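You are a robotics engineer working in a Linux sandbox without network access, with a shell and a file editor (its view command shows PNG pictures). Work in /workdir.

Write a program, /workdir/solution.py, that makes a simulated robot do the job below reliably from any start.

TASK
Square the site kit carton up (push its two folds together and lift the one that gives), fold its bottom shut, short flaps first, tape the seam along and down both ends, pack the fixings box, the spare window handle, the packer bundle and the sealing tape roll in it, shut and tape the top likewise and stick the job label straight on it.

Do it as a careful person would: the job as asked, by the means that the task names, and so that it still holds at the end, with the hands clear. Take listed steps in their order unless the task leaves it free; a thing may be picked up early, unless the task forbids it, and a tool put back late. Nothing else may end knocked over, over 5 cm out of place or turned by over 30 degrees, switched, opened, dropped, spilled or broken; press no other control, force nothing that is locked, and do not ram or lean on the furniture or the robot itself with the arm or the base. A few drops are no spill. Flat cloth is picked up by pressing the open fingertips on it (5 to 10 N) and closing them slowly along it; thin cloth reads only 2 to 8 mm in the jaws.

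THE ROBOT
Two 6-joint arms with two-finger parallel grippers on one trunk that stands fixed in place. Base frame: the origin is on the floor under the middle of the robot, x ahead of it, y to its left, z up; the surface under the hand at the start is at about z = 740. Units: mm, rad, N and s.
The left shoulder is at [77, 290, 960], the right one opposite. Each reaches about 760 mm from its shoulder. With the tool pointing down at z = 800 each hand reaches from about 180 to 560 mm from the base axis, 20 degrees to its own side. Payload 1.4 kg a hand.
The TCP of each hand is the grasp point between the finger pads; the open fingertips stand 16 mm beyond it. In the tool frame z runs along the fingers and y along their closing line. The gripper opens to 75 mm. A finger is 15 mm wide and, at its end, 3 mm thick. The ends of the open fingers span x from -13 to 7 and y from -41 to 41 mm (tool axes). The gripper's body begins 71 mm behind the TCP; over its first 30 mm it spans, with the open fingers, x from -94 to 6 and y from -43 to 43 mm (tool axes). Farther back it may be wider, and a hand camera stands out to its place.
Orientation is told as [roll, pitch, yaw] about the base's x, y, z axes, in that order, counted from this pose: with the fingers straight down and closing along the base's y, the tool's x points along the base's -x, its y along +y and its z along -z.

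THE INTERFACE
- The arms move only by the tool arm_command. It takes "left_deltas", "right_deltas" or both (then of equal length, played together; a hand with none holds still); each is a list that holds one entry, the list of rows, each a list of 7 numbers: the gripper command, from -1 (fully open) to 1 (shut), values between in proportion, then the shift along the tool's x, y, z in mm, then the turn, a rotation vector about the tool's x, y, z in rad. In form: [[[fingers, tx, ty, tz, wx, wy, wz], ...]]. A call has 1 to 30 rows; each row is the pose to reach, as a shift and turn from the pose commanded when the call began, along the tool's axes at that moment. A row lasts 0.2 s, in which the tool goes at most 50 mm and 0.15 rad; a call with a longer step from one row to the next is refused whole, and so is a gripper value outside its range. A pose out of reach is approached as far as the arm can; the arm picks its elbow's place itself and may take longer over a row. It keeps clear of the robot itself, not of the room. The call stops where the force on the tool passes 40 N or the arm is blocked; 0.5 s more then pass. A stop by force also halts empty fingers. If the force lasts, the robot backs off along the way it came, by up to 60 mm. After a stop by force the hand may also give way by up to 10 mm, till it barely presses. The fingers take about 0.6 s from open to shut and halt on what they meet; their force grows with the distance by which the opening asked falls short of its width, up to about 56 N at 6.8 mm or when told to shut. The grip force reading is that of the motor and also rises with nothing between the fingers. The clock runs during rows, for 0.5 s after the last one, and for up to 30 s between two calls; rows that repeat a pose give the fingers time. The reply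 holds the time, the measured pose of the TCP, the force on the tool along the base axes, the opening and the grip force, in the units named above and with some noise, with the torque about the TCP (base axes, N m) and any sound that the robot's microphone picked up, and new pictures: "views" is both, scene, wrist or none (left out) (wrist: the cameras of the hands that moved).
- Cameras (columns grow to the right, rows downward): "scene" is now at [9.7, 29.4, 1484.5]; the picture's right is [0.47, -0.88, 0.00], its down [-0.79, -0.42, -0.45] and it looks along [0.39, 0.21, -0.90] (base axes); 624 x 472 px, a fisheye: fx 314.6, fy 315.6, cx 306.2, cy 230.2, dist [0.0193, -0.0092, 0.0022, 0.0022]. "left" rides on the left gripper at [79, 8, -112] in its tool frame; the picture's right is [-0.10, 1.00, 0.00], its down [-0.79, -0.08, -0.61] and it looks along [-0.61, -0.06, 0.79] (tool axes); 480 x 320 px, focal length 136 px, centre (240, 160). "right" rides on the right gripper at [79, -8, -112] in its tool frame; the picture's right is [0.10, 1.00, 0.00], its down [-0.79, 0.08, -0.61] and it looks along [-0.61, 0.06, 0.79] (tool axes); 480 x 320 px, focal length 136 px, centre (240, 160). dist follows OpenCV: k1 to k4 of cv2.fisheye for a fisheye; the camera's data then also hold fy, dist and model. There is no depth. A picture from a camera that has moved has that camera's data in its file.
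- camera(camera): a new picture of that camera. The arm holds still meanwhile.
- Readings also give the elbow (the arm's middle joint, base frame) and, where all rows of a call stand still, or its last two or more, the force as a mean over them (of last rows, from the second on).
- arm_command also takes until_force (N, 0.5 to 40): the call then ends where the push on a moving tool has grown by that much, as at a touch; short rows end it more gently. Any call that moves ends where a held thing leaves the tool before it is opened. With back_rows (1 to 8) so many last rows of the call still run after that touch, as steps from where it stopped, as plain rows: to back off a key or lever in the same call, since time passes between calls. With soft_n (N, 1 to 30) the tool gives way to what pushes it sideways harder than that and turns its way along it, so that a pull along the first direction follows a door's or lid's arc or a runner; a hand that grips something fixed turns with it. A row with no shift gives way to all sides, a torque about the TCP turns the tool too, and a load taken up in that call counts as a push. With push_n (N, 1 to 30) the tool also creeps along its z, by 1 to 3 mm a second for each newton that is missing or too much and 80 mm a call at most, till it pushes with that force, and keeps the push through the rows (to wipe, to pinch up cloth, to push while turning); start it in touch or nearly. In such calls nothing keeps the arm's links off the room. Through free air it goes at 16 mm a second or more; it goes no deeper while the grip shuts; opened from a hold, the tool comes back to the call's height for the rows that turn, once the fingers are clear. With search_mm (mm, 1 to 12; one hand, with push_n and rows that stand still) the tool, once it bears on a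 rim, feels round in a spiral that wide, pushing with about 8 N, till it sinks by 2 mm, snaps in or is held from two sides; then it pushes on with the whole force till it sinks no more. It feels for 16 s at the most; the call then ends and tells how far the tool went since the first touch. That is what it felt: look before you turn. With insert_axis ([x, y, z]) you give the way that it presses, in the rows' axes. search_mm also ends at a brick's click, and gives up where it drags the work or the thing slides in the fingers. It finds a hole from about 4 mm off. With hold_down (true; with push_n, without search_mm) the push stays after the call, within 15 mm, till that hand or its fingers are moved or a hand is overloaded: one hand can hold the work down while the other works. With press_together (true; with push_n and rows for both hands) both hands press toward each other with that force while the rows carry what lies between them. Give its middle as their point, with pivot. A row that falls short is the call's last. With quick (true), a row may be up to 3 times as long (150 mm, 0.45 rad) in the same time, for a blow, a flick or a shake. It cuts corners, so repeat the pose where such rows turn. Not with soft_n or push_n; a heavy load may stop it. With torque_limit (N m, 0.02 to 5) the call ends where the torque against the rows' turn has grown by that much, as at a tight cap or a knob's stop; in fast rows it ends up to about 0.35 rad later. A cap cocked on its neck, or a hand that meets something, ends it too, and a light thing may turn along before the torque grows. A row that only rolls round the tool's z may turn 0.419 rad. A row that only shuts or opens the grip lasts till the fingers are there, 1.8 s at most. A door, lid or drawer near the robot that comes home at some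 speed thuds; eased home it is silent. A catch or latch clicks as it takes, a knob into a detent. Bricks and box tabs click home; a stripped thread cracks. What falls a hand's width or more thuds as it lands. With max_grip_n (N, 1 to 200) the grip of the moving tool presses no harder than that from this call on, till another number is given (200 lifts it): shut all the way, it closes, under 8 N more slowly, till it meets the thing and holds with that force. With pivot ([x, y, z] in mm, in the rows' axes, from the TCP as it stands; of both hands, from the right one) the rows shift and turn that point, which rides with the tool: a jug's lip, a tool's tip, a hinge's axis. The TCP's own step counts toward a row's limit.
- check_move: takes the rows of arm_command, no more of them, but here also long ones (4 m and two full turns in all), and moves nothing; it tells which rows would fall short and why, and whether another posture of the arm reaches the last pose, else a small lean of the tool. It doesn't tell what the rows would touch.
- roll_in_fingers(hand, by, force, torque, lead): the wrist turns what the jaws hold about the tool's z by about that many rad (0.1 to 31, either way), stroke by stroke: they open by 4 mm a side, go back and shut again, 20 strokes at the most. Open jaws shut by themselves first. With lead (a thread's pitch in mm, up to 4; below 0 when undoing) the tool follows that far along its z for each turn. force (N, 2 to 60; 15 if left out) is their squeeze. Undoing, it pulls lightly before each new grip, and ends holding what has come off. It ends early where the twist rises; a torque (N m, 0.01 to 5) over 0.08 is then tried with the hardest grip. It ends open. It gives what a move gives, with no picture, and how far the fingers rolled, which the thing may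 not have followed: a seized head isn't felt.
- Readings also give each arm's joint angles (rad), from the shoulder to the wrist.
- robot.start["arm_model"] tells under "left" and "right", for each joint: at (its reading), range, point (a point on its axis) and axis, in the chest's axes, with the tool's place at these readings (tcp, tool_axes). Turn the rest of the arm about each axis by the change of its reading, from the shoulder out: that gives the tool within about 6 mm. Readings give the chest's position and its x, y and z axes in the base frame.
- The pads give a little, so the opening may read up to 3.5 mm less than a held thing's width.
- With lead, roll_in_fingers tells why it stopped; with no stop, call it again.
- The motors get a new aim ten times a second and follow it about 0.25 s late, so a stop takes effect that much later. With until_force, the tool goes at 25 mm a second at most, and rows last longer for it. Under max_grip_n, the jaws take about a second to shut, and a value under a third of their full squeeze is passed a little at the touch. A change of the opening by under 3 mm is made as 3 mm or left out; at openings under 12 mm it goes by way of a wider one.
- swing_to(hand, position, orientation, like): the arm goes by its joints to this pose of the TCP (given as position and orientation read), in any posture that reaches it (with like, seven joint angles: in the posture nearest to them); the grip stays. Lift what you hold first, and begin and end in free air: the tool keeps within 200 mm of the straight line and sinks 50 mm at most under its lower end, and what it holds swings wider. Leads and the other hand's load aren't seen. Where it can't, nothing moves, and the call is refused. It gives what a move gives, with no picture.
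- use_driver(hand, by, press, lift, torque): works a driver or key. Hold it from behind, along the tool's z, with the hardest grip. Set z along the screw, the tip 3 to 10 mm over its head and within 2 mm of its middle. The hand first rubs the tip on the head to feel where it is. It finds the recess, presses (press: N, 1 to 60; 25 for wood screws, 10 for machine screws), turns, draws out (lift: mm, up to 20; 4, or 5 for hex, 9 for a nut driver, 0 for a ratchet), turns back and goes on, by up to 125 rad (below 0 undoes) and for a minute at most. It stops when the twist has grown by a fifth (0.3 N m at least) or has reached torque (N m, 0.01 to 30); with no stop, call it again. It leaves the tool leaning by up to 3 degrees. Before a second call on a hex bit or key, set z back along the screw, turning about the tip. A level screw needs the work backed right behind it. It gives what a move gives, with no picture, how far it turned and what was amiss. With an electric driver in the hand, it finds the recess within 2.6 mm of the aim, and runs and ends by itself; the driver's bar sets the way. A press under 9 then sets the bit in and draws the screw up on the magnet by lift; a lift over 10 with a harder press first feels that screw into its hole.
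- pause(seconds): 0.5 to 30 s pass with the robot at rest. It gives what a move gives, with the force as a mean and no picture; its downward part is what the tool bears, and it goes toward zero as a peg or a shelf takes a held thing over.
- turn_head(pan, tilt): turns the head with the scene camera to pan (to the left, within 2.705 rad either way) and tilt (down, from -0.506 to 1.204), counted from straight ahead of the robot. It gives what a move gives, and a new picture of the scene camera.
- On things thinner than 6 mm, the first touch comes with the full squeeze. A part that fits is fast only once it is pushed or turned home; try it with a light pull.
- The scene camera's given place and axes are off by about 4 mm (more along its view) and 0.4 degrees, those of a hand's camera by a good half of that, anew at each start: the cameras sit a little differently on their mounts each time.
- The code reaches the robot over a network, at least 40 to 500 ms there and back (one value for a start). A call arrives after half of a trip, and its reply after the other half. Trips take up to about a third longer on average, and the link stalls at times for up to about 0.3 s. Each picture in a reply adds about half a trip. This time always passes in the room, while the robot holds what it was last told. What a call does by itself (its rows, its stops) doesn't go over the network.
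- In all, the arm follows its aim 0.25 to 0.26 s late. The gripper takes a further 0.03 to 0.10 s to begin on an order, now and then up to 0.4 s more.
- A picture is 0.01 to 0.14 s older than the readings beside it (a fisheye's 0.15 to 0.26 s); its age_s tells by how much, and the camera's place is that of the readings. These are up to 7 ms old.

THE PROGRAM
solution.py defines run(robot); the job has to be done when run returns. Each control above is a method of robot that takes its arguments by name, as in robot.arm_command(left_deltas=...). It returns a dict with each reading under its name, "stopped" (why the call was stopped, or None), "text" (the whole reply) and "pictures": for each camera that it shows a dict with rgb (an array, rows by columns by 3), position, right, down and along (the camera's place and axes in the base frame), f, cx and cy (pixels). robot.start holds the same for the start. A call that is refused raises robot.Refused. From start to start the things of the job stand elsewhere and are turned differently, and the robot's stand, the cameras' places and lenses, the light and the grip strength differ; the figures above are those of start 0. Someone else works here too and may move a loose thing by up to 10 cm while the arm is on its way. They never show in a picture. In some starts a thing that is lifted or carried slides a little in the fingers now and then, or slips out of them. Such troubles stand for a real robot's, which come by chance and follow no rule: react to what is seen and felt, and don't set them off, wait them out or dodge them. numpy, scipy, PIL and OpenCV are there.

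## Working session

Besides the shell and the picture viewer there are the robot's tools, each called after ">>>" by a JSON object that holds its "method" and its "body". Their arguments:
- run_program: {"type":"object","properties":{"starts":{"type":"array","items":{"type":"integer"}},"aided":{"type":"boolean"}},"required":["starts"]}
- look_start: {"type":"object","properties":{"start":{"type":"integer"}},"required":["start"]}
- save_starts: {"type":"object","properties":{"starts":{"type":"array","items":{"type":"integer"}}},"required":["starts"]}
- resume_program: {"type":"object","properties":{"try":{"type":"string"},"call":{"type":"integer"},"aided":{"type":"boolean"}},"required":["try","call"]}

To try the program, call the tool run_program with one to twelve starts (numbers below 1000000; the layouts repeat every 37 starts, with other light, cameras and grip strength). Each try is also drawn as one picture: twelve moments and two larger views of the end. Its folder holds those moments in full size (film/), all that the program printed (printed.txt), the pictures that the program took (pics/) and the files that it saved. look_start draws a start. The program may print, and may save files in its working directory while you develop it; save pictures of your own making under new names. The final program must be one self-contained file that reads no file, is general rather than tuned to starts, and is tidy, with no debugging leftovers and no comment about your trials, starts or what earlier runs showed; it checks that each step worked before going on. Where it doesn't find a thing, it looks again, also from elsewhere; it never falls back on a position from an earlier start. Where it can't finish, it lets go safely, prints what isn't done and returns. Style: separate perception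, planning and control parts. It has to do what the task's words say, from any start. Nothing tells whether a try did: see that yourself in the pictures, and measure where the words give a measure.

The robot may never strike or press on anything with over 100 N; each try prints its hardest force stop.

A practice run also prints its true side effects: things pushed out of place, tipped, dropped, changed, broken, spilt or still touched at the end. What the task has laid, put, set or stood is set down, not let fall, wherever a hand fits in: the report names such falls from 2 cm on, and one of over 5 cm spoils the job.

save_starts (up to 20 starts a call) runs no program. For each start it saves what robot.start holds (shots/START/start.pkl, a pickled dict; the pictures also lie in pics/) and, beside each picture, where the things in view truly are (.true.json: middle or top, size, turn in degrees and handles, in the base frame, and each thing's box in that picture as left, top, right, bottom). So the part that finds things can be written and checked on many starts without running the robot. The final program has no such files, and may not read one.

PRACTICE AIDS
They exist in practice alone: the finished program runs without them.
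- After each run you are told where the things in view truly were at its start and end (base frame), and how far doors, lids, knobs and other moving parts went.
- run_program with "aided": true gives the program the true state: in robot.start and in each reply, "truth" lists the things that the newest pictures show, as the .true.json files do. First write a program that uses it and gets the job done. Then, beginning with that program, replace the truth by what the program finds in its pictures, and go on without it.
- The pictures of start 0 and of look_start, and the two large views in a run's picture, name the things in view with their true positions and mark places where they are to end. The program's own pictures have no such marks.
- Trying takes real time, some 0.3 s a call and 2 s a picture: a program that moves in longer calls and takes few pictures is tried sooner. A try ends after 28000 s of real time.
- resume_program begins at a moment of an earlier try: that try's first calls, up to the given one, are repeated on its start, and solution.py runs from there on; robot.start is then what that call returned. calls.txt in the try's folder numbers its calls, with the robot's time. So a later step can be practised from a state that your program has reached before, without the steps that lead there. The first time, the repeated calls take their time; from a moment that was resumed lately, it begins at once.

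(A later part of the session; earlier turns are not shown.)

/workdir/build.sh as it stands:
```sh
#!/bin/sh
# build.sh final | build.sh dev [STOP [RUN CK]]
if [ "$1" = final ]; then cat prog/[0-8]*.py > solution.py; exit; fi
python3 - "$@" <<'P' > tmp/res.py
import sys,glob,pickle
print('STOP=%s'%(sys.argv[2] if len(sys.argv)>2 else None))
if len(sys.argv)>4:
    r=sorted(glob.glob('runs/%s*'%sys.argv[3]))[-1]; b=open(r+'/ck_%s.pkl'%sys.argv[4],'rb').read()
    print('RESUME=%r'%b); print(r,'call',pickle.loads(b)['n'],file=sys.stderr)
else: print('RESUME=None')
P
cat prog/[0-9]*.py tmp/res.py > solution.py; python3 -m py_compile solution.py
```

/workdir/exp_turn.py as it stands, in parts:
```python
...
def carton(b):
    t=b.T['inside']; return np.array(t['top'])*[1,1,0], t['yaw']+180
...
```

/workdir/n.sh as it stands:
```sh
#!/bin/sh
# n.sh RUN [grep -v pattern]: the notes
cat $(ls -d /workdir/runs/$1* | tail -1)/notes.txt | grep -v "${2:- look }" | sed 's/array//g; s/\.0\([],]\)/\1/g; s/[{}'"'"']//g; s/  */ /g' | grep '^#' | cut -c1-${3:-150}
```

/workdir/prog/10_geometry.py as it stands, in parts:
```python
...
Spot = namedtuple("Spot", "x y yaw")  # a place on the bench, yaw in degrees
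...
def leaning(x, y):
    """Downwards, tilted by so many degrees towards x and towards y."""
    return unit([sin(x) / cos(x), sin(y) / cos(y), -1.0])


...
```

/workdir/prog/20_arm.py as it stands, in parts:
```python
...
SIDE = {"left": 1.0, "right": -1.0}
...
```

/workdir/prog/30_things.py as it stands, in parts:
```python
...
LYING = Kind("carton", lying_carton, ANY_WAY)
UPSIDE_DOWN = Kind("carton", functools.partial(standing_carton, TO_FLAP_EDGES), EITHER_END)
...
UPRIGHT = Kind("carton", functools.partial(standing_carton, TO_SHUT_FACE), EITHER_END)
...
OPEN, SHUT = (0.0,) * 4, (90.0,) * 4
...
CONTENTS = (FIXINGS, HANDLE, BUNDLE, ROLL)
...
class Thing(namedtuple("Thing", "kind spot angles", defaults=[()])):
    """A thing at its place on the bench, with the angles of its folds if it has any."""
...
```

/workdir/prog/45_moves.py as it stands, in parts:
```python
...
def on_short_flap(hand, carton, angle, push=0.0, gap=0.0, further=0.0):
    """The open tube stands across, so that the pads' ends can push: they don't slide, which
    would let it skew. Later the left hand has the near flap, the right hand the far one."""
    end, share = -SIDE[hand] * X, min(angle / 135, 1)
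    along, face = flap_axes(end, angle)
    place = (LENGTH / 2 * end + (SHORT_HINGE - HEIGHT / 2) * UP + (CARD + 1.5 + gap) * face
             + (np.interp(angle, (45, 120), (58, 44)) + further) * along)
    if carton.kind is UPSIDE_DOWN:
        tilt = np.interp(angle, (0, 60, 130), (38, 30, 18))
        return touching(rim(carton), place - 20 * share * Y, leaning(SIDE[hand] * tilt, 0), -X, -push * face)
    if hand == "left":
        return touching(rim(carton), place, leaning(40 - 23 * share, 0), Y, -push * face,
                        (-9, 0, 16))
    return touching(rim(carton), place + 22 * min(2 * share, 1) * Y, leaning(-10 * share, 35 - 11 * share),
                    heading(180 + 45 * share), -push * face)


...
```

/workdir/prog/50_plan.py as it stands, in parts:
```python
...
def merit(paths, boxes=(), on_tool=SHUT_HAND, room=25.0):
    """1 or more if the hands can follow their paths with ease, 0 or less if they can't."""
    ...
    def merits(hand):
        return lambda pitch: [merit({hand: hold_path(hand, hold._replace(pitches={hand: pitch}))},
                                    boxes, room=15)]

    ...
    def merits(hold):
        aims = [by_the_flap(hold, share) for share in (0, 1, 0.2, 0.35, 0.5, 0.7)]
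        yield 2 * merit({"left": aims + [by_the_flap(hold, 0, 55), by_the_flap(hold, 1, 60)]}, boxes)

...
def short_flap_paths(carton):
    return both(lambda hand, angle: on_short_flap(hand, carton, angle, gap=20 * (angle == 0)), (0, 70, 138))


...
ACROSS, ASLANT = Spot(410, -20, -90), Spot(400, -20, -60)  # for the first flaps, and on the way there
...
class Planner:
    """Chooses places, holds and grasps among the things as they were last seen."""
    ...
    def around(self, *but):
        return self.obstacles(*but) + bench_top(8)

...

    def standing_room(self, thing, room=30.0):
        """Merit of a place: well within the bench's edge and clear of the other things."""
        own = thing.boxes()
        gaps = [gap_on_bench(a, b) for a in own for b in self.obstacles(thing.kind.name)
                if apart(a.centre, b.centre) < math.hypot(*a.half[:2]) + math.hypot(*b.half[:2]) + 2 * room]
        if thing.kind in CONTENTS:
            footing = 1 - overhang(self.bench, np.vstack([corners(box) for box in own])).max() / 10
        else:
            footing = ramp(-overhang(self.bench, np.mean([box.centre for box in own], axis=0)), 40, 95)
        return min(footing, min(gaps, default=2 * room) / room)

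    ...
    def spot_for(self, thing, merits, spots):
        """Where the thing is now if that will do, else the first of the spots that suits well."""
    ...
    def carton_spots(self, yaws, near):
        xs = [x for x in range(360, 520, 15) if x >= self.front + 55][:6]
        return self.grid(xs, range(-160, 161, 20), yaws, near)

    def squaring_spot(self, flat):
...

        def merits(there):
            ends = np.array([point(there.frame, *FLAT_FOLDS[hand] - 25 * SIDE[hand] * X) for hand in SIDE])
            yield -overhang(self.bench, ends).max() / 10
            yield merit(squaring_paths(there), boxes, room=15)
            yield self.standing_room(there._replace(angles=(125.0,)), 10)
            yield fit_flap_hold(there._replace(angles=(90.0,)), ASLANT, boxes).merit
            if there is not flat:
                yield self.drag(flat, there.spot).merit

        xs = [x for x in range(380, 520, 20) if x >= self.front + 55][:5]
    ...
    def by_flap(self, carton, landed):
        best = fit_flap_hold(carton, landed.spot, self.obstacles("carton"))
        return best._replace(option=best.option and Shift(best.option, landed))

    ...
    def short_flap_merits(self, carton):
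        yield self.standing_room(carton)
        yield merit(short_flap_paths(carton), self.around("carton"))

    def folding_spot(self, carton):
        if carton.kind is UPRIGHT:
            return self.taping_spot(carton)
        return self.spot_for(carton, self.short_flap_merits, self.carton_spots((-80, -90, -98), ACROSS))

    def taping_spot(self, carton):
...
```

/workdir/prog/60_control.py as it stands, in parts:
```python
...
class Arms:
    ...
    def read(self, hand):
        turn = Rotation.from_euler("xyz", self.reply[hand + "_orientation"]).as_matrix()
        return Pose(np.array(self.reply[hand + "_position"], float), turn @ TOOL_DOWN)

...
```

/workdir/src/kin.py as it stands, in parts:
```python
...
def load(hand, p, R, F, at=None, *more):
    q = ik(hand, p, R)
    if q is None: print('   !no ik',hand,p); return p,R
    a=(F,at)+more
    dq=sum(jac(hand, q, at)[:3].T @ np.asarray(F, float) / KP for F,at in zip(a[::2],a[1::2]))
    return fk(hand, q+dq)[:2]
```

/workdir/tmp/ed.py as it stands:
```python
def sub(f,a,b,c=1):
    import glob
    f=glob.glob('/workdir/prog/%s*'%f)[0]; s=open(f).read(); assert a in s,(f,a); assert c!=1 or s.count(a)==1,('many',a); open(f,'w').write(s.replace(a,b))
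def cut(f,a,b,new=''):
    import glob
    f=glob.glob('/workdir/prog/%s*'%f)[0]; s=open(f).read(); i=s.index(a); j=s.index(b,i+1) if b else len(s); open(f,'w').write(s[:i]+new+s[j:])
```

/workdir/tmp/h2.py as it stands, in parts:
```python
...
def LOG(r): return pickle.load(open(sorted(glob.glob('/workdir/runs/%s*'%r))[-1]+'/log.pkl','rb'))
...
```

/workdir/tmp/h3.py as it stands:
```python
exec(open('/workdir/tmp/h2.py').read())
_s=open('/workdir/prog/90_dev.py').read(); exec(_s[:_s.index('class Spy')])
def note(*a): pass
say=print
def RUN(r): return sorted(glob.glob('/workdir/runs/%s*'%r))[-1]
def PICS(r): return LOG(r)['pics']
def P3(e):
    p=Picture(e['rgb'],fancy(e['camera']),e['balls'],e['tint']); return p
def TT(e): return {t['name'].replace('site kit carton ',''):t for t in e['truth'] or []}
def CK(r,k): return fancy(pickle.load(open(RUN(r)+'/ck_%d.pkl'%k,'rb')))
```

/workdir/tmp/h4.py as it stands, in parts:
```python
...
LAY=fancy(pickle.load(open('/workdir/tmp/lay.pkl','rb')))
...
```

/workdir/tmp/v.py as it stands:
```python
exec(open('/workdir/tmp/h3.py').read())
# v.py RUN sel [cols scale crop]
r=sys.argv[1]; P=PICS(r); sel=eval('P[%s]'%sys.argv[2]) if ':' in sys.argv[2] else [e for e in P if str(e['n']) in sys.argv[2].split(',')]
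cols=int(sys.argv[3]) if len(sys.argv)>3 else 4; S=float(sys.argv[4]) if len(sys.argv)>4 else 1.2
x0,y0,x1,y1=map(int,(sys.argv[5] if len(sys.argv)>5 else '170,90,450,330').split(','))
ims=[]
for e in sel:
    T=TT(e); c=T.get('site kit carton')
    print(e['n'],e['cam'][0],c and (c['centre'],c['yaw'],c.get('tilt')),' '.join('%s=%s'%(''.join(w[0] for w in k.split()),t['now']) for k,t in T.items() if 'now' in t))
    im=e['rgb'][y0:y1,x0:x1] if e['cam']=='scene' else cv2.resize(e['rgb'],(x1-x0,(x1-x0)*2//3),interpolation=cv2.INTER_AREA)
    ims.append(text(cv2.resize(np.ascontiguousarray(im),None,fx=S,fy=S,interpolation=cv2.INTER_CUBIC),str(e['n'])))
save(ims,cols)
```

```bash
cd /workdir; cat > tmp/a.py <<'E'
exec(open('/workdir/tmp/h4.py').read())
n=int(sys.argv[1]); L=LAY[n]; T={k:v for k,v in L['things'].items() if v.kind not in CONTENTS}; P=Planner(L['bench'],T)
c=T['carton']; s=P.squaring_spot(c); print(P.front,c.spot,s); ly=Thing(LYING,s,(90.,))
for yaw in (-90,-80,-70):
  print('yaw',yaw)
  for x in (405,420,435,450,465):
    print(x,' | '.join('%.1f %.1f %.1f'%(P.standing_room(t),merit(short_flap_paths(t),P.around('carton')),P.by_flap(ly,t).merit) for t in (Thing(UPSIDE_DOWN,Spot(x,y,yaw),OPEN) for y in (-100,-60,-20,20,60,100))))
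E
OMP_NUM_THREADS=1 python3 tmp/a.py 13
```

```text
366.5025088818244 Spot(x=np.float64(474.3730669589464), y=np.float64(-98.0), yaw=-60.0) Spot(x=480, y=-75, yaw=-80.0)
yaw -90
405 -0.0 1.0 0.0 | -0.0 1.6 1.8 | -0.0 2.2 1.8 | -0.0 2.2 1.3 | -0.0 1.6 2.0 | -0.0 1.0 1.5
420 0.2 0.8 0.0 | 0.3 1.4 0.0 | 0.3 2.0 1.8 | 0.3 2.0 1.8 | 0.3 1.4 1.8 | 0.3 0.8 1.8
435 0.5 0.6 0.0 | 0.5 1.2 0.0 | 0.5 1.8 0.0 | 0.5 1.8 0.9 | 0.5 1.2 1.8 | 0.5 0.6 1.4
450 0.8 0.3 0.0 | 0.8 0.9 0.0 | 0.8 1.5 0.0 | 0.8 1.5 0.0 | 0.8 0.9 0.0 | 0.8 0.3 0.0
465 1.1 -0.1 0.0 | 1.1 0.6 0.0 | 1.1 1.1 0.0 | 1.1 1.1 0.0 | 1.1 0.6 0.0 | 1.1 -0.1 0.0
yaw -80
405 -0.0 -0.6 1.8 | -0.0 0.0 1.8 | -0.0 0.6 2.2 | -0.0 1.0 2.2 | -0.0 1.4 2.2 | -0.0 1.6 1.1
420 0.2 -1.0 1.8 | 0.3 -0.3 1.8 | 0.3 0.2 1.2 | 0.3 0.6 2.2 | 0.3 0.9 2.2 | 0.3 1.1 2.2
435 0.5 -1.6 0.0 | 0.5 -0.9 1.8 | 0.5 -0.3 1.8 | 0.5 0.1 1.1 | 0.5 0.4 2.2 | 0.5 0.4 2.2
450 0.8 -2.8 0.0 | 0.8 -1.8 0.0 | 0.8 -1.1 1.8 | 0.8 -0.8 1.8 | 0.8 -0.8 1.8 | 0.8 -1.5 1.4
465 1.1 -2.7 0.0 | 1.1 -2.4 0.0 | 1.1 -2.0 0.0 | 1.1 -1.6 1.8 | 1.1 -1.7 1.8 | 1.1 -1.9 1.8
yaw -70
405 -0.0 -3.4 1.3 | -0.0 -2.8 2.2 | -0.0 -2.3 2.2 | -0.0 -2.3 2.4 | -0.0 -1.8 2.4 | -0.0 -1.8 2.4
420 0.2 -3.3 1.8 | 0.3 -3.0 2.2 | 0.3 -2.6 2.2 | 0.3 -2.2 2.2 | 0.3 -2.0 2.1 | 0.3 -2.2 2.4
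435 0.5 -3.3 1.8 | 0.5 -2.9 1.8 | 0.5 -2.6 2.2 | 0.5 -2.3 2.2 | 0.5 -2.4 2.2 | 0.5 -2.7 1.2
450 0.8 -3.2 1.8 | 0.8 -2.9 1.8 | 0.8 -2.6 1.8 | 0.8 -2.7 2.2 | 0.8 -2.9 2.2 | 0.8 -3.1 2.2
465 1.1 -3.2 0.0 | 1.1 -3.1 1.8 | 1.1 -3.1 1.8 | 1.1 -3.2 1.8 | 1.1 -3.3 2.2 | 1.1 -3.6 2.2
```

```bash
cd /workdir; cat > tmp/e.py <<'E'
exec(open('/workdir/tmp/ed.py').read())
sub('50','''    def standing_room(self, thing, room=30.0):''','''    def standing_room(self, thing, room=30.0, inside=95.0):''')
sub('50','''axis=0)), 40, 95)''','''axis=0)), 40, inside)''')
sub('50','''        yield self.standing_room(carton)
        yield merit(short_flap_paths(carton), self.around("carton"))

''','''        yield self.standing_room(carton, inside=68.0)
        yield merit(short_flap_paths(carton), self.around("carton"))

''')
sub('50','''        if carton.kind is UPRIGHT:
            return self.taping_spot(carton)
        return self.spot_for(carton, self.short_flap_merits, self.carton_spots((-80, -90, -98), ACROSS))
''','''        def merits(there):
            yield from self.short_flap_merits(there)
            if there is not carton:
                yield self.by_flap(carton, there).merit

        if carton.kind is UPRIGHT:
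            return self.taping_spot(carton)
        return self.spot_for(carton, merits, self.carton_spots((-80, -90, -98), ACROSS))
''')
E
python3 tmp/e.py; SHORT=1 OMP_NUM_THREADS=1 timeout 560 python3 tmp/pl.py 2>&1 | sed 's/ F .* up / up /' | cut -c1-150
```

```text
 0 fr259 up 405, -20,-90(1.5 52/16) T >F420, -20,-24(5.3) t 1 0 0 0
 1 fr207 up 405, -20,-90(1.4 52/24) T >F360,-120,-14(5.3) t 1 0 0 3
 2 fr258 up 405, -20,-90(2.0 52/24) T >F420, -20,-24(5.3) t 2 0 0 0
 3 fr313 up 405, -20,-90(1.2 52/16) T >F420, -20,-24(5.3) t 0 0 0 0
 4 fr257 up 405, -20,-90(2.4 52/24) T >F420, -20,-24(5.3) t 1 0 0 0
 5 fr222 up 405, -20,-90(1.4 52/30) T >F390,-100,-24(5.3) t 1 0 0 1
 6 fr308 up 405, -20,-90(2.1 52/16) T >F420, -20,-24(5.3) t 1 0 0 0
 7 fr314 up 405, -20,-90(2.4 52/24) T >F420, -20,-24(5.3) t 1 0 0 0
 8 fr265 up 375, -20,-90(1.7 42/30) T >F375,-160,-30(4.4) t 1 1 0 2
 9 fr263 up 375, -20,-90(1.1 42/24) T >F420, -40,-24(4.4) t 1 1 0 1
10 fr313 up 405, -20,-90(1.3 52/16) T >F420, -20,-24(5.3) t 1 0 0 0
11 fr363 up 465, -80,-60(2.5 52/16) >F420, -20,-90(2.2) T >F450, -20,-24(2.9) t 2 0 1 4
12 fr265 up 405, -20,-90(2.4 52/24) T >F390, -80,-19(5.3) t 1 0 0 1
13 fr367 up 435,  40,-90(1.8 52/16) T >F450, -20,-24(2.6) t 1 0 0 1
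14 fr209 up 390, -20,-90(1.3 42/30) T >F405, -60,-19(2.1) t 1 0 0 0
15 fr367 up 465, -80,-60(2.5 52/16) FAIL Trouble('no place suits the carton') t 2 0 1
16 fr264 up 405, -20,-90(1.8 52/24) T >F420, -20,-24(5.3) t 1 0 0 0
17 fr368 up 435,  60,-90(1.3 52/8) T >F450, -20,-24(3.0) t 1 0 0 1
18 fr259 up 405, -20,-90(1.0 52/24) T >F420, -20,-24(5.3) t 1 0 0 0
19 fr212 up 405, -20,-90(1.1 52/16) T >F405, -60,-19(5.3) t 1 0 0 1
20 fr218 up 390, -20,-90(1.1 42/24) T >F420, -20,-24(2.1) t 1 0 0 0
21 fr215 up 405, -20,-90(1.7 52/24) T >F420, -20,-24(5.3) t 0 0 0 0
22 fr309 up 405, -20,-90(1.8 52/24) T >F420, -20,-24(5.3) t 1 0 0 0
23 fr260 up 405, -20,-90(2.1 52/24) T >F405, -80,-24(5.3) t 1 0 0 1
24 fr267 up 405, -20,-90(1.5 52/16) T >F420, -20,-24(5.3) t 1 0 0 0
25 fr260 up 405, -20,-90(2.1 52/24) T >F405, -80,-24(5.3) t 1 0 0 1
26 fr212 up 405, -20,-90(1.3 52/30) T >F390, -80,-19(5.3) t 1 0 0 1
27 fr258 up 405, -20,-90(2.1 52/24) T >F390, -80,-19(5.3) t 1 0 0 1
28 fr261 up 405, -20,-90(1.3 52/30) T >F405,-100,-24(5.3) t 1 0 0 1
29 fr268 up 405, -20,-90(1.1 52/24) T >F420,  80,-19(5.3) t 1 0 0 1
30 fr311 up 405, -20,-90(2.1 52/16) T >F420, -20,-24(5.3) t 1 0 0 0
31 fr220 up 375, -20,-90(1.7 42/30) T >F390,-100,-24(4.4) t 1 1 0 1
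32 fr315 up 405, -20,-90(1.8 52/16) T >F420, -20,-24(5.3) t 1 0 0 0
33 fr365 up 435,  40,-90(1.9 52/16) T >F450, -20,-24(2.6) t 1 0 0 2
34 fr317 up 405, -20,-90(2.4 52/24) T >F420, -40,-24(5.3) t 1 0 0 0
35 fr210 up 405, -20,-90(1.6 52/24) T >F405, -60,-19(5.3) t 1 0 0 0
36 fr315 up 405, -20,-90(2.1 52/24) T >F405, -80,-30(5.3) t 1 0 0 2
```

```bash
cd /workdir; ./build.sh dev 5 054 1
```

```text
runs/054_start3 call 81
```

>>> {"method": "resume_program", "body": {"try": "054_start3", "call": 81, "aided": true}}

```text
start 3: the program ran to its end; ended at 355 s after 59 calls; force stops 0; side effects: none; picture: runs/059_start3/film.png
truly, at the start (base frame, mm): fixings box middle [391.0, 160.0, 756.0], turned 27.0 degrees; site kit carton inside top [413.0, -34.0, 818.0], turned -91.0 degrees; spare window handle middle [500.0, 365.0, 749.0], turned 68.0 degrees; packer bundle middle [597.0, 163.0, 752.0], turned 154.0 degrees; sealing tape roll middle [398.0, 319.0, 750.0], turned -102.0 degrees; job label middle [707.0, 185.0, 815.0], turned -100.0 degrees; site kit carton front bottom flap middle [369.0, -33.0, 742.0], turned to 0.0 degrees (shut 90.0, open 0.0); site kit carton left bottom flap middle [373.0, 2.0, 748.0], turned to 0.0 degrees (shut 90.0, open 0.0); site kit carton back bottom flap middle [367.0, -183.0, 751.0], turned to 0.0 degrees (shut 90.0, open 0.0); site kit carton left wall middle [456.0, 1.0, 748.0], turned to 2.0 degrees (shut 90.0, open 0.0); site kit carton back wall middle [453.0, -184.0, 751.0], turned to 178.0 degrees (shut 90.0, open 0.0); site kit carton front top flap middle [541.0, -35.0, 742.0], turned to 0.0 degrees (shut 90.0, open 0.0); site kit carton left top flap middle [538.0, 0.0, 748.0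], turned to 0.0 degrees (shut 90.0, open 0.0); site kit carton back top flap middle [540.0, -185.0, 751.0], turned to 0.0 degrees (shut 90.0, open 0.0)
truly, at the end (base frame, mm): site kit carton middle [322.0, -10.0, 864.0], turned -90.0 degrees; fixings box middle [503.0, 258.0, 756.0], turned 2.0 degrees; site kit carton inside top [399.0, -11.0, 906.0], turned -90.0 degrees; spare window handle middle [500.0, 365.0, 749.0], turned 68.0 degrees; packer bundle middle [372.0, 398.0, 752.0], turned -171.0 degrees; sealing tape roll middle [398.0, 319.0, 750.0], turned -102.0 degrees; job label middle [707.0, 185.0, 815.0], turned -100.0 degrees; site kit carton left bottom flap middle [398.0, 71.0, 934.0], turned to 47.0 degrees (shut 90.0, open 0.0); site kit carton right bottom flap middle [400.0, -98.0, 935.0], turned to 46.1 degrees (shut 90.0, open 0.0); site kit carton left wall middle [399.0, 98.0, 864.0], turned to 87.7 degrees (shut 90.0, open 0.0); site kit carton right wall middle [399.0, -125.0, 864.0], turned to 87.7 degrees (shut 90.0, open 0.0); site kit carton front bottom flap middle [322.0, -10.0, 950.0], turned to 0.4 degrees (shut 90.0, open 0.0); site kit carton back bottom flap middle [478.0, -16.0, 950.0], turned to -3.3 degrees (shut 90.0, open 0.0); site kit carton back wall middle [476.0, -16.0, 864.0], turned to 92.3 degrees (shut 90.0, open 0.0); site kit carton left top flap middle [399.0, 98.0, 782.0], turned to 0.1 degrees (shut 90.0, open 0.0); site kit carton right top flap middle [399.0, -125.0, 782.0], turned to -0.0 degrees (shut 90.0, open 0.0)
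truly, parts that move: site kit carton front bottom flap turns from 90 (shut) to 0 (open) degrees: 0 at the start, 0 to 0.4 on the way, 0.4 at the end; site kit carton left bottom flap turns from 90 (shut) to 0 (open) degrees: 0 at the start, 0 to 80.4 on the way, 47 at the end; site kit carton back bottom flap turns from 90 (shut) to 0 (open) degrees: 0 at the start, -15.7 to 1.3 on the way, -3.3 at the end; site kit carton left wall turns from 90 (shut) to 0 (open) degrees: 2 at the start, 2 to 135 on the way, 87.7 at the end; site kit carton back wall turns from 90 (shut) to 0 (open) degrees: 178 at the start, 45 to 178 on the way, 92.3 at the end; site kit carton front top flap turns from 90 (shut) to 0 (open) degrees: 0 at the start, -2.7 to 3.3 on the way, 1.6 at the end; site kit carton left top flap turns from 90 (shut) to 0 (open) degrees: 0 at the start, 0 to 0.1 on the way, 0.1 at the end; site kit carton back top flap turns from 90 (shut) to 0 (open) degrees: 0 at the start, -0.2 to 10.1 on the way, 0.4 at the end
#140 TROUBLE the short flaps do not go down
#140 FAILED in 4 fold the bottom short flaps Trouble('the short flaps do not go down')
  File "solution.py", line 1841, in expect
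```

```bash
cd /workdir; ./n.sh 059 | tail -22; python3 tmp/v.py 059 -10: 5 1.2 | cut -c1-150
```

```text
#99 shift 2.06 [405 -20 -90] (52, 24)
#103 confirm carton None [ 1.1 1.5 -0.1] [92.1] 0.96 139
#107 pinch 3.00
#109 follow left: [6, -4, 2]
#111 follow left: [3, -3, 7]
#114 find carton 0 [410.6 -11.3 -90.4] [-0.9 2.2 -0.4 0. ] 1.00 0.95 147
#114 == 3 turn its bottom up cpu 0.75 clock 294.70
#115 find carton 0 [410.7 -10.6 -90.4] [-1.3 2.6 -0.3 0. ] 1.00 0.97 148
#119 confirm carton None [ 0. 0.3 -0. ] [-1.4 2.2 -0.3 0. ] 0.97 148
#120 follow left: [-4, 2, 2], right: [-4, -2, 0]
#122 follow left: [-2, 8, 1], right: [-2, -8, 0]
#124 follow left: [-0, 7, 4], right: [-0, -7, 5]
#126 follow left: [1, 1, 8], right: [3, -1, 8]
#128 follow left: [4, -3, 15], right: [6, 2, 17]
#130 follow left: [8, -3, 20], right: [11, 2, 21]
#132 follow left: [17, -8, 28], right: [20, 6, 29]
#134 follow left: [27, -13, 34], right: [29, 11, 35]
#137 follow left: [3, 4, 5], right: [4, -5, 6]
#139 follow left: [-1, -1, -10], right: [-1, -0, -9]
#140 TROUBLE the short flaps do not go down
#140 FAILED in 4 fold the bottom short flaps Trouble(the short flaps do not go down)
#140 Traceback (most recent call last):
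121 s ([330.0, -11.0, 864.0], -90.0, 90) rbf=3.3 lbf=2.9 rw=87.9 lw=87.9 fbf=0.4 bbf=-1.9 bw=92.1 rtf=-0.0 ftf=1.4
123 s ([330.0, -11.0, 864.0], -90.0, 90) rbf=16.3 lbf=15.7 rw=87.9 lw=87.9 fbf=0.4 bbf=-1.9 bw=92.1 rtf=-0.0 ftf=1.4
125 s ([329.0, -11.0, 864.0], -90.0, 90) rbf=34.8 lbf=35.3 rw=88.0 fbf=0.4 bbf=-1.9 bw=92.0 rtf=-0.0 ftf=2.1 btf=0.0
127 s ([328.0, -11.0, 864.0], -90.0, 90) rbf=54.4 lbf=54.0 fbf=0.4 rw=87.9 bbf=-1.9 bw=92.1 rtf=-0.0 ftf=2.7 btf=-0.2
129 s ([328.0, -11.0, 864.0], -90.0, 90) rbf=64.7 lbf=66.6 fbf=0.4 rw=87.9 bbf=-1.6 bw=92.1 rtf=-0.0 ftf=2.8 btf=0.5
131 s ([331.0, -11.0, 864.0], -90.0, 90) rbf=67.5 lbf=69.0 rw=87.9 fbf=0.4 bbf=-1.2 bw=92.1 rtf=-0.0 ftf=0.8 btf=2.5
133 s ([335.0, -11.0, 864.0], -90.0, 90) rbf=73.2 lbf=74.0 rw=87.9 fbf=0.4 bbf=-0.4 bw=92.1 rtf=-0.0 ftf=-2.4 btf=6.0
135 s ([341.0, -11.0, 864.0], -90.0, 90) rbf=78.7 lbf=79.9 rw=87.9 fbf=0.4 bbf=1.3 bw=92.1 rtf=-0.0 ftf=-2.7 btf=10.1
138 s ([323.0, -10.0, 864.0], -90.0, 90) rbf=67.8 lbf=69.2 rw=87.7 fbf=0.4 bbf=-3.3 bw=92.3 rtf=-0.0 ftf=3.3 btf=0.4
140 s ([322.0, -10.0, 864.0], -90.0, 90) lbf=47.0 rbf=46.1 rw=87.7 fbf=0.4 bbf=-3.3 bw=92.3 rtf=-0.0 ftf=1.6 btf=0.4
```

View /workdir/tmp/m.png

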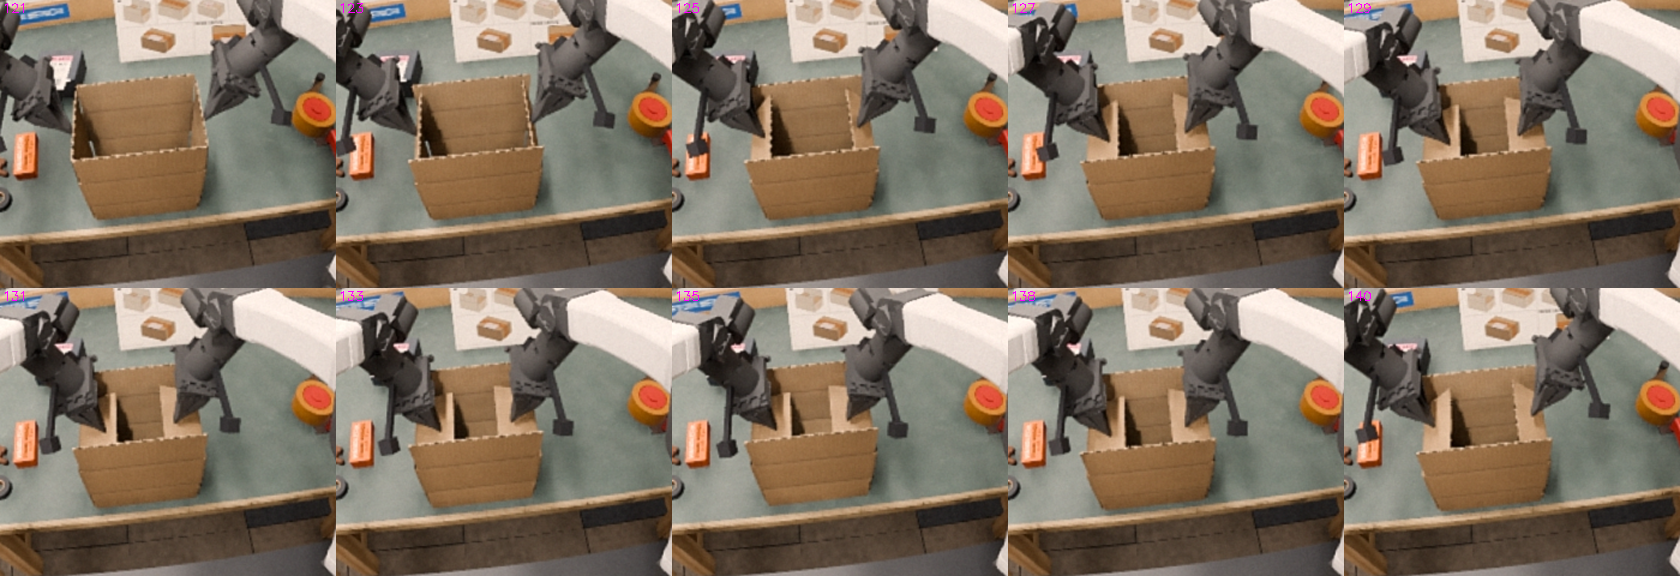

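```bash
cd /workdir; grep -n -i -A22 "short" exp_turn.py | head -60; cat tmp/h3.py; cat > tmp/a.py <<'E'
exec(open('/workdir/tmp/h3.py').read())
import pickle
L=pickle.load(open(RUN('059')+'/log.pkl','rb'))
for c in L['calls']:
    if 119<=c['n']<=137 and c['name']!='camera':
        r=c['reply']; print(c['n'],r['left_position'],r['left_force'],r['right_position'],r['right_force'])
E
python3 tmp/a.py; python3 tmp/v.py 059 129,135 2 3.4 190,110,430,300 >/dev/null
```

```text
19:def shorts(b,c,e,zh,over=135):
20-    f=np.cross(e,UP)
21-    def at(h,phi,r=58,F=0,gap=0):
22-        s=SG[h]; a=rad(phi); n=np.cos(a)*s*e+np.sin(a)*UP; u=np.cos(a)*UP-np.sin(a)*s*e
23-        P=c*[1,1,0]+zh*UP+110*s*e+r*u+(5+gap)*n-20*f; tl=rad(np.interp(phi,[0,60,130],[50,35,18]))
24-        R=framey(-np.cos(tl)*UP-np.sin(tl)*s*e,e); return load(h,P-R@TIP,R,-F*n,P)
25-    both(b,lambda h,t:at(h,0,gap=25),[0]); b.st('ready')
26-    last=0
27-    for ph in (45,90,over):
28-        both(b,lambda h,t:at(h,t,F=min(2,t/20)),np.linspace(last,ph,5),step=6); b.st('ph%d'%ph); b.snap(tag='ph%d'%ph); last=ph
29-    both(b,lambda h,t:at(h,t,gap=5),[110,80,50],step=10); both(b,lambda h,t:at(h,30,r=90,gap=60),[0]); b.snap(tag='free')
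30-def jgo(b,h,p,R,n=10,**kw):
31-    q0=ik(h,*b.cmd[h]); q1=ik(h,p,R)
32-    return b.go(**{h:[fk(h,q0+(q1-q0)*k/n)[:2] for k in range(1,n+1)]},**kw)
33-def dirv(d): return np.array([np.cos(rad(d)),np.sin(rad(d)),0])
34-def carton(b):
35-    t=b.T['inside']; return np.array(t['top'])*[1,1,0], t['yaw']+180
36-def yaw_by_pinch(b,c0,a0,c1,a1,ztop):
37-    def at(t,up=0):
38-        c=c0+(c1-c0)*t; e=dirv(a0+(a1-a0)*t); n=np.cross(UP,e)
39-        R=framey(-UP,-n); return c+77*n+(ztop-12+up)*UP,R
40-    b.grip(right=45); jgo(b,'right',*at(0,45)); b.go(right=at(0),step=10); b.st('over flap')
41-    b.grip(right=0,n=5,max_grip_n=20); b.st('pinched')
exec(open('/workdir/tmp/h2.py').read())
_s=open('/workdir/prog/90_dev.py').read(); exec(_s[:_s.index('class Spy')])
def note(*a): pass
say=print
def RUN(r): return sorted(glob.glob('/workdir/runs/%s*'%r))[-1]
def PICS(r): return LOG(r)['pics']
def P3(e):
    p=Picture(e['rgb'],fancy(e['camera']),e['balls'],e['tint']); return p
def TT(e): return {t['name'].replace('site kit carton ',''):t for t in e['truth'] or []}
def CK(r,k): return fancy(pickle.load(open(RUN(r)+'/ck_%d.pkl'%k,'rb')))
120 [398.3, 105.1, 991.6] [-2.6, 0.9, -0.8] [397.6, -131.1, 985.7] [-2.5, -1.2, -1.6]
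122 [396.7, 89.2, 986.5] [-2.3, 4.2, 0.5] [396.7, -115.2, 981.8] [0.9, -4.2, 1.7]
124 [394.8, 69.5, 977.6] [-0.8, 4.1, 3.2] [395.3, -96.1, 974.3] [0.8, -3.3, 3.1]
126 [393.5, 54.9, 964.6] [-0.6, 1.1, 4.1] [395.1, -81.1, 960.8] [-0.7, -1.1, 4.4]
128 [393.2, 48.3, 952.9] [0.3, 1.7, 6.7] [395.3, -76.2, 950.9] [0.9, -2.9, 9.7]
130 [395.7, 49.2, 949.7] [0.3, 1.0, 8.5] [398.9, -76.4, 947.5] [0.9, -1.1, 10.9]
132 [401.3, 50.4, 944.2] [2.0, -1.2, 13.2] [404.6, -78.3, 941.4] [2.2, 0.7, 13.5]
134 [407.8, 53.2, 938.1] [0.6, -1.6, 13.4] [410.7, -80.8, 935.8] [1.1, 1.4, 14.7]
136 [407.9, 53.6, 937.6] [0.6, -1.1, 13.1] [410.8, -81.1, 935.4] [0.0, 1.1, 13.2]
137 [390.2, 52.7, 949.0] [-3.0, 2.0, 0.5] [391.9, -79.8, 947.0] [-2.7, -1.9, 0.5]
```

View /workdir/tmp/m.png

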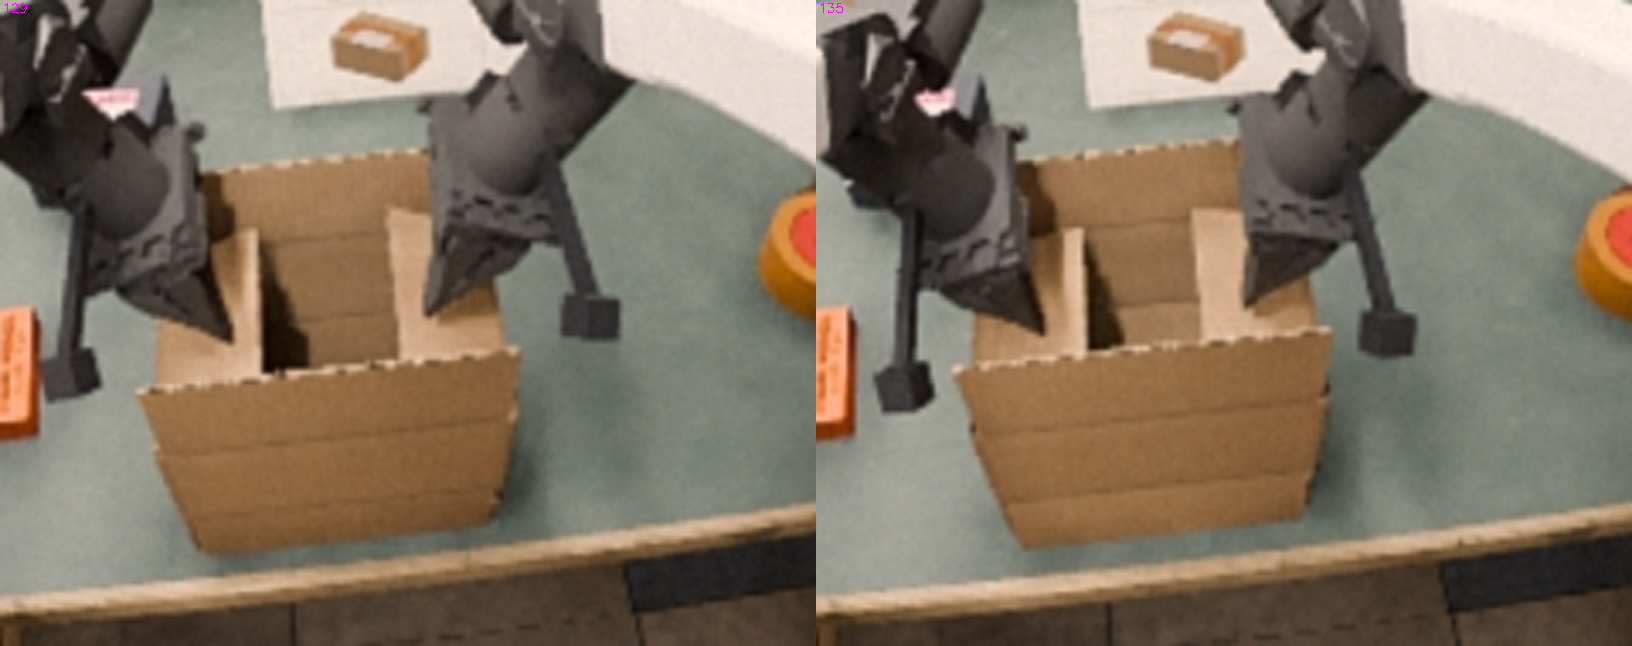

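```bash
cd /workdir; cat > tmp/e.py <<'E'
exec(open('/workdir/tmp/ed.py').read())
sub('45','place - 20 * share * Y, leaning(SIDE[hand] * tilt, 0)','place - 28 * Y, leaning(SIDE[hand] * tilt, 5)')
E
python3 tmp/e.py; SHORT=1 OMP_NUM_THREADS=1 timeout 560 python3 tmp/pl.py 3 13 1 2>&1 | sed 's/ F .* up / up /' | cut -c1-150; ./build.sh dev 5 059 3
```

```text
 3 fr313 up 405, -20,-90(1.2 52/16) T >F420, -20,-24(5.3) t 0 0 0 0
13 fr367 up 435, -20,-80(1.8 52/16) T >F450, -20,-24(6.0) t 1 0 0 1
 1 fr207 up 405, -20,-90(1.4 52/24) T >F360,-120,-14(5.3) t 1 0 0 2runs/059_start3 call 114
```

>>> {"method": "resume_program", "body": {"try": "059_start3", "call": 114, "aided": true}}

```text
start 3: the program ran to its end; ended at 449 s after 81 calls; force stops 0; side effects: none; picture: runs/060_start3/film.png
truly, at the start (base frame, mm): fixings box middle [391.0, 160.0, 756.0], turned 27.0 degrees; site kit carton inside top [413.0, -34.0, 818.0], turned -91.0 degrees; spare window handle middle [500.0, 365.0, 749.0], turned 68.0 degrees; packer bundle middle [597.0, 163.0, 752.0], turned 154.0 degrees; sealing tape roll middle [398.0, 319.0, 750.0], turned -102.0 degrees; job label middle [707.0, 185.0, 815.0], turned -100.0 degrees; site kit carton front bottom flap middle [369.0, -33.0, 742.0], turned to 0.0 degrees (shut 90.0, open 0.0); site kit carton left bottom flap middle [373.0, 2.0, 748.0], turned to 0.0 degrees (shut 90.0, open 0.0); site kit carton back bottom flap middle [367.0, -183.0, 751.0], turned to 0.0 degrees (shut 90.0, open 0.0); site kit carton left wall middle [456.0, 1.0, 748.0], turned to 2.0 degrees (shut 90.0, open 0.0); site kit carton back wall middle [453.0, -184.0, 751.0], turned to 178.0 degrees (shut 90.0, open 0.0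); site kit carton front top flap middle [541.0, -35.0, 742.0], turned to 0.0 degrees (shut 90.0, open 0.0); site kit carton left top flap middle [538.0, 0.0, 748.0], turned to 0.0 degrees (shut 90.0, open 0.0); site kit carton back top flap middle [540.0, -185.0, 751.0], turned to 0.0 degrees (shut 90.0, open 0.0)
truly, at the end (base frame, mm): site kit carton middle [384.0, -86.0, 864.0], turned -25.0 degrees; fixings box middle [503.0, 258.0, 756.0], turned 2.0 degrees; site kit carton inside top [416.0, -16.0, 906.0], turned -25.0 degrees; spare window handle middle [500.0, 365.0, 749.0], turned 68.0 degrees; packer bundle middle [372.0, 398.0, 752.0], turned -171.0 degrees; sealing tape roll middle [398.0, 319.0, 750.0], turned -102.0 degrees; job label middle [707.0, 185.0, 815.0], turned -100.0 degrees; site kit carton front bottom flap middle [384.0, -85.0, 950.0], turned to 1.4 degrees (shut 90.0, open 0.0); site kit carton back bottom flap middle [452.0, 50.0, 950.0], turned to 1.5 degrees (shut 90.0, open 0.0); site kit carton left bottom flap middle [349.0, 14.0, 921.0], turned to 70.4 degrees (shut 90.0, open 0.0); site kit carton back wall middle [453.0, 51.0, 864.0], turned to 92.0 degrees (shut 90.0, open 0.0); site kit carton right bottom flap middle [487.0, -48.0, 920.0], turned to 71.3 degrees (shut 90.0, open 0.0); site kit carton left wall middle [317.0, 30.0, 864.0], turned to 88.0 degrees (shut 90.0, open 0.0); site kit carton right wall middle [520.0, -65.0, 864.0], turned to 88.0 degrees (shut 90.0, open 0.0); site kit carton front top flap middle [384.0, -86.0, 778.0], turned to 0.0 degrees (shut 90.0, open 0.0); site kit carton back top flap middle [452.0, 51.0, 778.0], turned to 1.1 degrees (shut 90.0, open 0.0)
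truly, parts that move: site kit carton front bottom flap turns from 90 (shut) to 0 (open) degrees: 0 at the start, 0 to 8.4 on the way, 1.4 at the end; site kit carton left bottom flap turns from 90 (shut) to 0 (open) degrees: 0 at the start, 0 to 117.6 on the way, 70.4 at the end; site kit carton back bottom flap turns from 90 (shut) to 0 (open) degrees: 0 at the start, -15.7 to 8.3 on the way, 1.5 at the end; site kit carton left wall turns from 90 (shut) to 0 (open) degrees: 2 at the start, 2 to 135 on the way, 88 at the end; site kit carton back wall turns from 90 (shut) to 0 (open) degrees: 178 at the start, 45 to 178 on the way, 92 at the end; site kit carton front top flap turns from 90 (shut) to 0 (open) degrees: 0 at the start, -0.6 to 1.4 on the way, 0 at the end; site kit carton left top flap turns from 90 (shut) to 0 (open) degrees: 0 at the start, 0 to 0.1 on the way, 0.1 at the end; site kit carton back top flap turns from 90 (shut) to 0 (open) degrees: 0 at the start, 0 to 1.5 on the way, 1.1 at the end
#195 TROUBLE the long flaps do not go down
#195 FAILED in 5 fold the bottom long flaps Trouble('the long flaps do not go down')
  File "solution.py", line 2325, in fold_long_flaps
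```

```bash
cd /workdir; ./n.sh 060 | grep -v Trace; python3 tmp/v.py 060 2: 6 1.0 | cut -c1-130 | sed 's/ [a-z]tf=[^ ]*//g'; cat > tmp/f.py <<'E'
exec(open('/workdir/tmp/h3.py').read())
for c in LOG(sys.argv[1])['calls']:
    if int(sys.argv[2])<=c['n']<=int(sys.argv[3]) and c['name']!='camera':
        r=c['reply']; print(c['n'],*[np.round(r[h+k],d).tolist() if d else [int(v) for v in np.round(r[h+k])] for h in (sys.argv[4:] or SIDE) for k,d in (('_position',0),('_force',0))],r.get('heard') or '')
E
python3 tmp/f.py 060 126 136
```

```text
#115 find carton 0 [410.8 -10.5 -90.4] [-1.4 2.7 -0.3 0. ] 1.00 0.97 148
#119 confirm carton None [-0. 0.3 0. ] [-1.3 2.2 -0.3 0. ] 0.96 148
#120 follow left: [-3, 3, 0], right: [-4, -2, 1]
#122 follow left: [-2, 8, 0], right: [-3, -8, 1]
#124 follow left: [-3, 5, 2], right: [-3, -9, 2]
#126 follow left: [-3, 2, 7], right: [-2, -4, 6]
#128 follow left: [-4, -3, 9], right: [-2, 1, 9]
#130 follow left: [-3, -5, 10], right: [-2, 4, 9]
#132 follow left: [-2, -7, 11], right: [-1, 7, 10]
#134 follow left: [-2, -10, 10], right: [-1, 10, 10]
#137 follow left: [-1, 2, -6], right: [-1, -2, -7]
#139 follow left: [2, -1, -6], right: [-0, 0, -7]
#140 == 4 fold the bottom short flaps cpu 1.12 clock 355.10
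#143 find carton 0 [410.7 -10.3 -90.4] [85. 85. -1.3 -1.1] 1.00 0.81 133
#143 find carton 0 [411. -9. -90.4] [-1.3 2.5 -1. 1.8] 1.00 0.76 136
#143 find carton 130 [410.7 -10.3 -90.4] [85. 85. -1.3 -1.1] 0.9262823 0.81 133
#143 find carton 130 [411.1 -8.6 -90.4] [-1.3 2.4 -1. 2.2] 0.90086013 0.78 136
#144 find carton 0 [410.6 -10.5 -90.4] [85. 85. -1.4 -1.4] 1.00 0.80 133
#144 find carton 130 [410.6 -10.5 -90.4] [85. 85. -1.4 -1.4] 0.929464 0.80 133
#144 shift 4.77 [420 -20 -24] (52, 0)
#148 confirm carton None [0. 0.2 0. ] [85. 85. -1.4 -1.4] 0.80 126
#155 pinch 3.00
#156 follow left: [-3, 1, -0]
#158 follow left: [-2, 0, 0]
#160 follow left: [-4, -3, 6]
#162 follow left: [-2, -2, 5]
#164 follow left: [-1, -2, 8]
#166 follow left: [1, -3, 8]
#168 follow left: [2, -3, 8]
#170 follow left: [5, -4, 10]
#172 follow left: [3, -4, 9]
#174 follow left: [-1, 0, 8]
#176 follow left: [-2, 2, 8]
#179 follow left: [-2, 2, -3]
#182 find carton 0 [424.8 -15. -23.2] [85. 85. -2.1 -2.1] 1.00 0.83 150
#182 find carton 0 [408.6 -19. -89. ] [85. 85. 4.7 -2.5] 1.00 0.23 129
#182 find carton 130 [425. -14.9 -23.3] [85. 85. -2. -2.2] 0.8865554 0.83 150
#182 find carton 130 [ 405.3 29.4 -121.9] [85. 85. -5.6 -3.5] 0.7941948 0.33 154
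#186 confirm carton None [-0. 0.2 -0.1] [85. 85. -2.3 -2.2] 0.84 150
#187 follow left: [0, 4, 2], right: [-1, -1, -1]
#188 follow left: [-1, 5, -6], right: [0, -4, 3]
#190 follow left: [17, 41, -7], right: [-11, -38, 3]
#192 follow left: [-1, 0, 2], right: [-1, -0, -2]
#194 follow left: [-0, 0, 1], right: [1, 0, -6]
#195 TROUBLE the long flaps do not go down
#195 FAILED in 5 fold the bottom long flaps Trouble(the long flaps do not go down)
121 s ([330.0, -11.0, 864.0], -90.0, 90) rbf=3.6 lbf=3.4 rw=87.4 lw=87.4 fbf=0.4 bbf=-1.9 bw=92.6
123 s ([331.0, -11.0, 864.0], -90.0, 90) lbf=16.5 rbf=16.9 fbf=0.4 lw=87.4 rw=87.4 bbf=-1.9 bw=92.6
125 s ([331.0, -11.0, 864.0], -90.0, 90) rbf=35.0 lbf=37.7 fbf=0.4 rw=87.4 bbf=-1.9 bw=92.6
127 s ([331.0, -11.0, 864.0], -90.0, 90) rbf=55.4 lbf=56.4 fbf=0.4 rw=87.4 bbf=-1.9 bw=92.6
129 s ([330.0, -11.0, 864.0], -90.0, 90) rbf=73.7 lbf=72.8 fbf=0.4 rw=87.4 bbf=-1.9 bw=92.6
131 s ([331.0, -11.0, 864.0], -90.0, 90) rbf=82.1 lbf=80.7 fbf=0.4 rw=87.4 bbf=-1.9 bw=92.6
133 s ([331.0, -11.0, 864.0], -90.0, 90) lbf=95.9 rbf=96.2 rw=87.4 fbf=0.4 bbf=-1.9 bw=92.6
135 s ([331.0, -11.0, 864.0], -90.0, 90) lbf=112.0 rbf=112.5 rw=87.4 fbf=0.4 bw=92.6 bbf=-1.9
138 s ([331.0, -11.0, 864.0], -90.0, 90) lbf=84.2 rbf=86.8 fbf=0.4 rw=87.4 bbf=-1.9 bw=92.6
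140 s ([331.0, -11.0, 864.0], -90.0, 90) lbf=70.5 rbf=71.4 fbf=0.4 rw=87.4 bbf=-1.9 bw=92.6
143 s ([331.0, -11.0, 864.0], -90.0, 90) 
144 s ([331.0, -11.0, 864.0], -90.0, 90) 
148 s ([331.0, -11.0, 864.0], -90.0, 90) bbf=-1.9 lbf=70.5 rbf=71.4 bw=92.6 fbf=0.4 rw=87.4
157 s ([327.0, -10.0, 864.0], -90.0, 89) bbf=-2.0 bw=92.5 lbf=70.4 rbf=71.4 fbf=0.4 rw=87.5
159 s ([331.0, -11.0, 864.0], -90.0, 86) bbf=-4.3 bw=92.6 lbf=70.4 rbf=71.4 fbf=0.4 rw=87.4
161 s ([329.0, -21.0, 880.0], -86.0, 86) bbf=-5.0 bw=92.6 lbf=70.4 rbf=71.4 fbf=0.4 rw=87.4
163 s ([336.0, -35.0, 886.0], -75.0, 86) bbf=-5.0 bw=92.6 lbf=70.4 rbf=71.4 fbf=0.4 rw=87.4
165 s ([345.0, -49.0, 888.0], -63.0, 85) bbf=-5.0 bw=92.6 lbf=70.4 rbf=71.4 fbf=0.4 lw=87.4 rw=87.4
167 s ([356.0, -63.0, 887.0], -52.0, 85) bbf=-5.0 bw=92.6 lbf=70.4 rbf=71.4 fbf=0.4 lw=87.4 rw=87.4
169 s ([368.0, -75.0, 888.0], -41.0, 85) bbf=-5.0 bw=92.6 lbf=70.4 rbf=71.4 fbf=0.4 lw=87.4 rw=87.4
171 s ([383.0, -86.0, 889.0], -30.0, 85) bbf=-5.0 bw=92.6 lbf=70.4 rbf=71.4 fbf=0.4 lw=87.4 rw=87.4
173 s ([388.0, -89.0, 883.0], -25.0, 85) bbf=-5.0 bw=92.6 lbf=70.4 rbf=71.4 fbf=0.4 lw=87.4 rw=87.4
175 s ([385.0, -86.0, 869.0], -25.0, 85) bbf=-5.0 bw=92.6 lbf=70.4 rbf=71.4 fbf=0.4 lw=87.4 rw=87.4
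177 s ([384.0, -84.0, 864.0], -24.0, 85) bbf=-4.8 bw=92.6 lbf=70.4 rbf=71.3 fbf=0.4 lw=87.4 rw=87.4
182 s ([383.0, -85.0, 864.0], -25.0, 90) 
186 s ([383.0, -85.0, 864.0], -25.0, 90) fbf=0.4 bbf=-3.9 lbf=70.4 bw=92.6 rbf=71.2 lw=87.4 rw=87.4
189 s ([384.0, -86.0, 864.0], -26.0, 90) fbf=8.2 bbf=8.0 lbf=70.7 bw=90.1 rbf=71.2 lw=89.9 rw=89.9
191 s ([388.0, -85.0, 864.0], -25.0, 90) fbf=8.4 bbf=8.3 lbf=70.8 bw=90.1 rbf=71.3 lw=89.9 rw=89.9
193 s ([384.0, -86.0, 864.0], -25.0, 90) fbf=1.4 bbf=1.5 bw=92.0 lbf=70.4 rbf=71.3 lw=88.0 rw=88.0
195 s ([384.0, -86.0, 864.0], -25.0, 90) fbf=1.4 bbf=1.5 lbf=70.4 bw=92.0 rbf=71.3 lw=88.0 rw=88.0
126 [370, 54, 963] [2, 1, 4] [372, -83, 959] [1, -3, 4] 
128 [369, 47, 948] [0, 0, 4] [372, -75, 944] [-1, 0, 4] 
130 [370, 46, 940] [0, -1, 4] [373, -73, 936] [0, 1, 4] 
132 [371, 50, 927] [2, -3, 4] [374, -76, 923] [1, 2, 6] 
134 [372, 54, 913] [1, -4, 2] [374, -80, 910] [0, 3, 3] 
136 [373, 58, 910] [0, -3, 4] [375, -84, 907] [0, 3, 2] 
```

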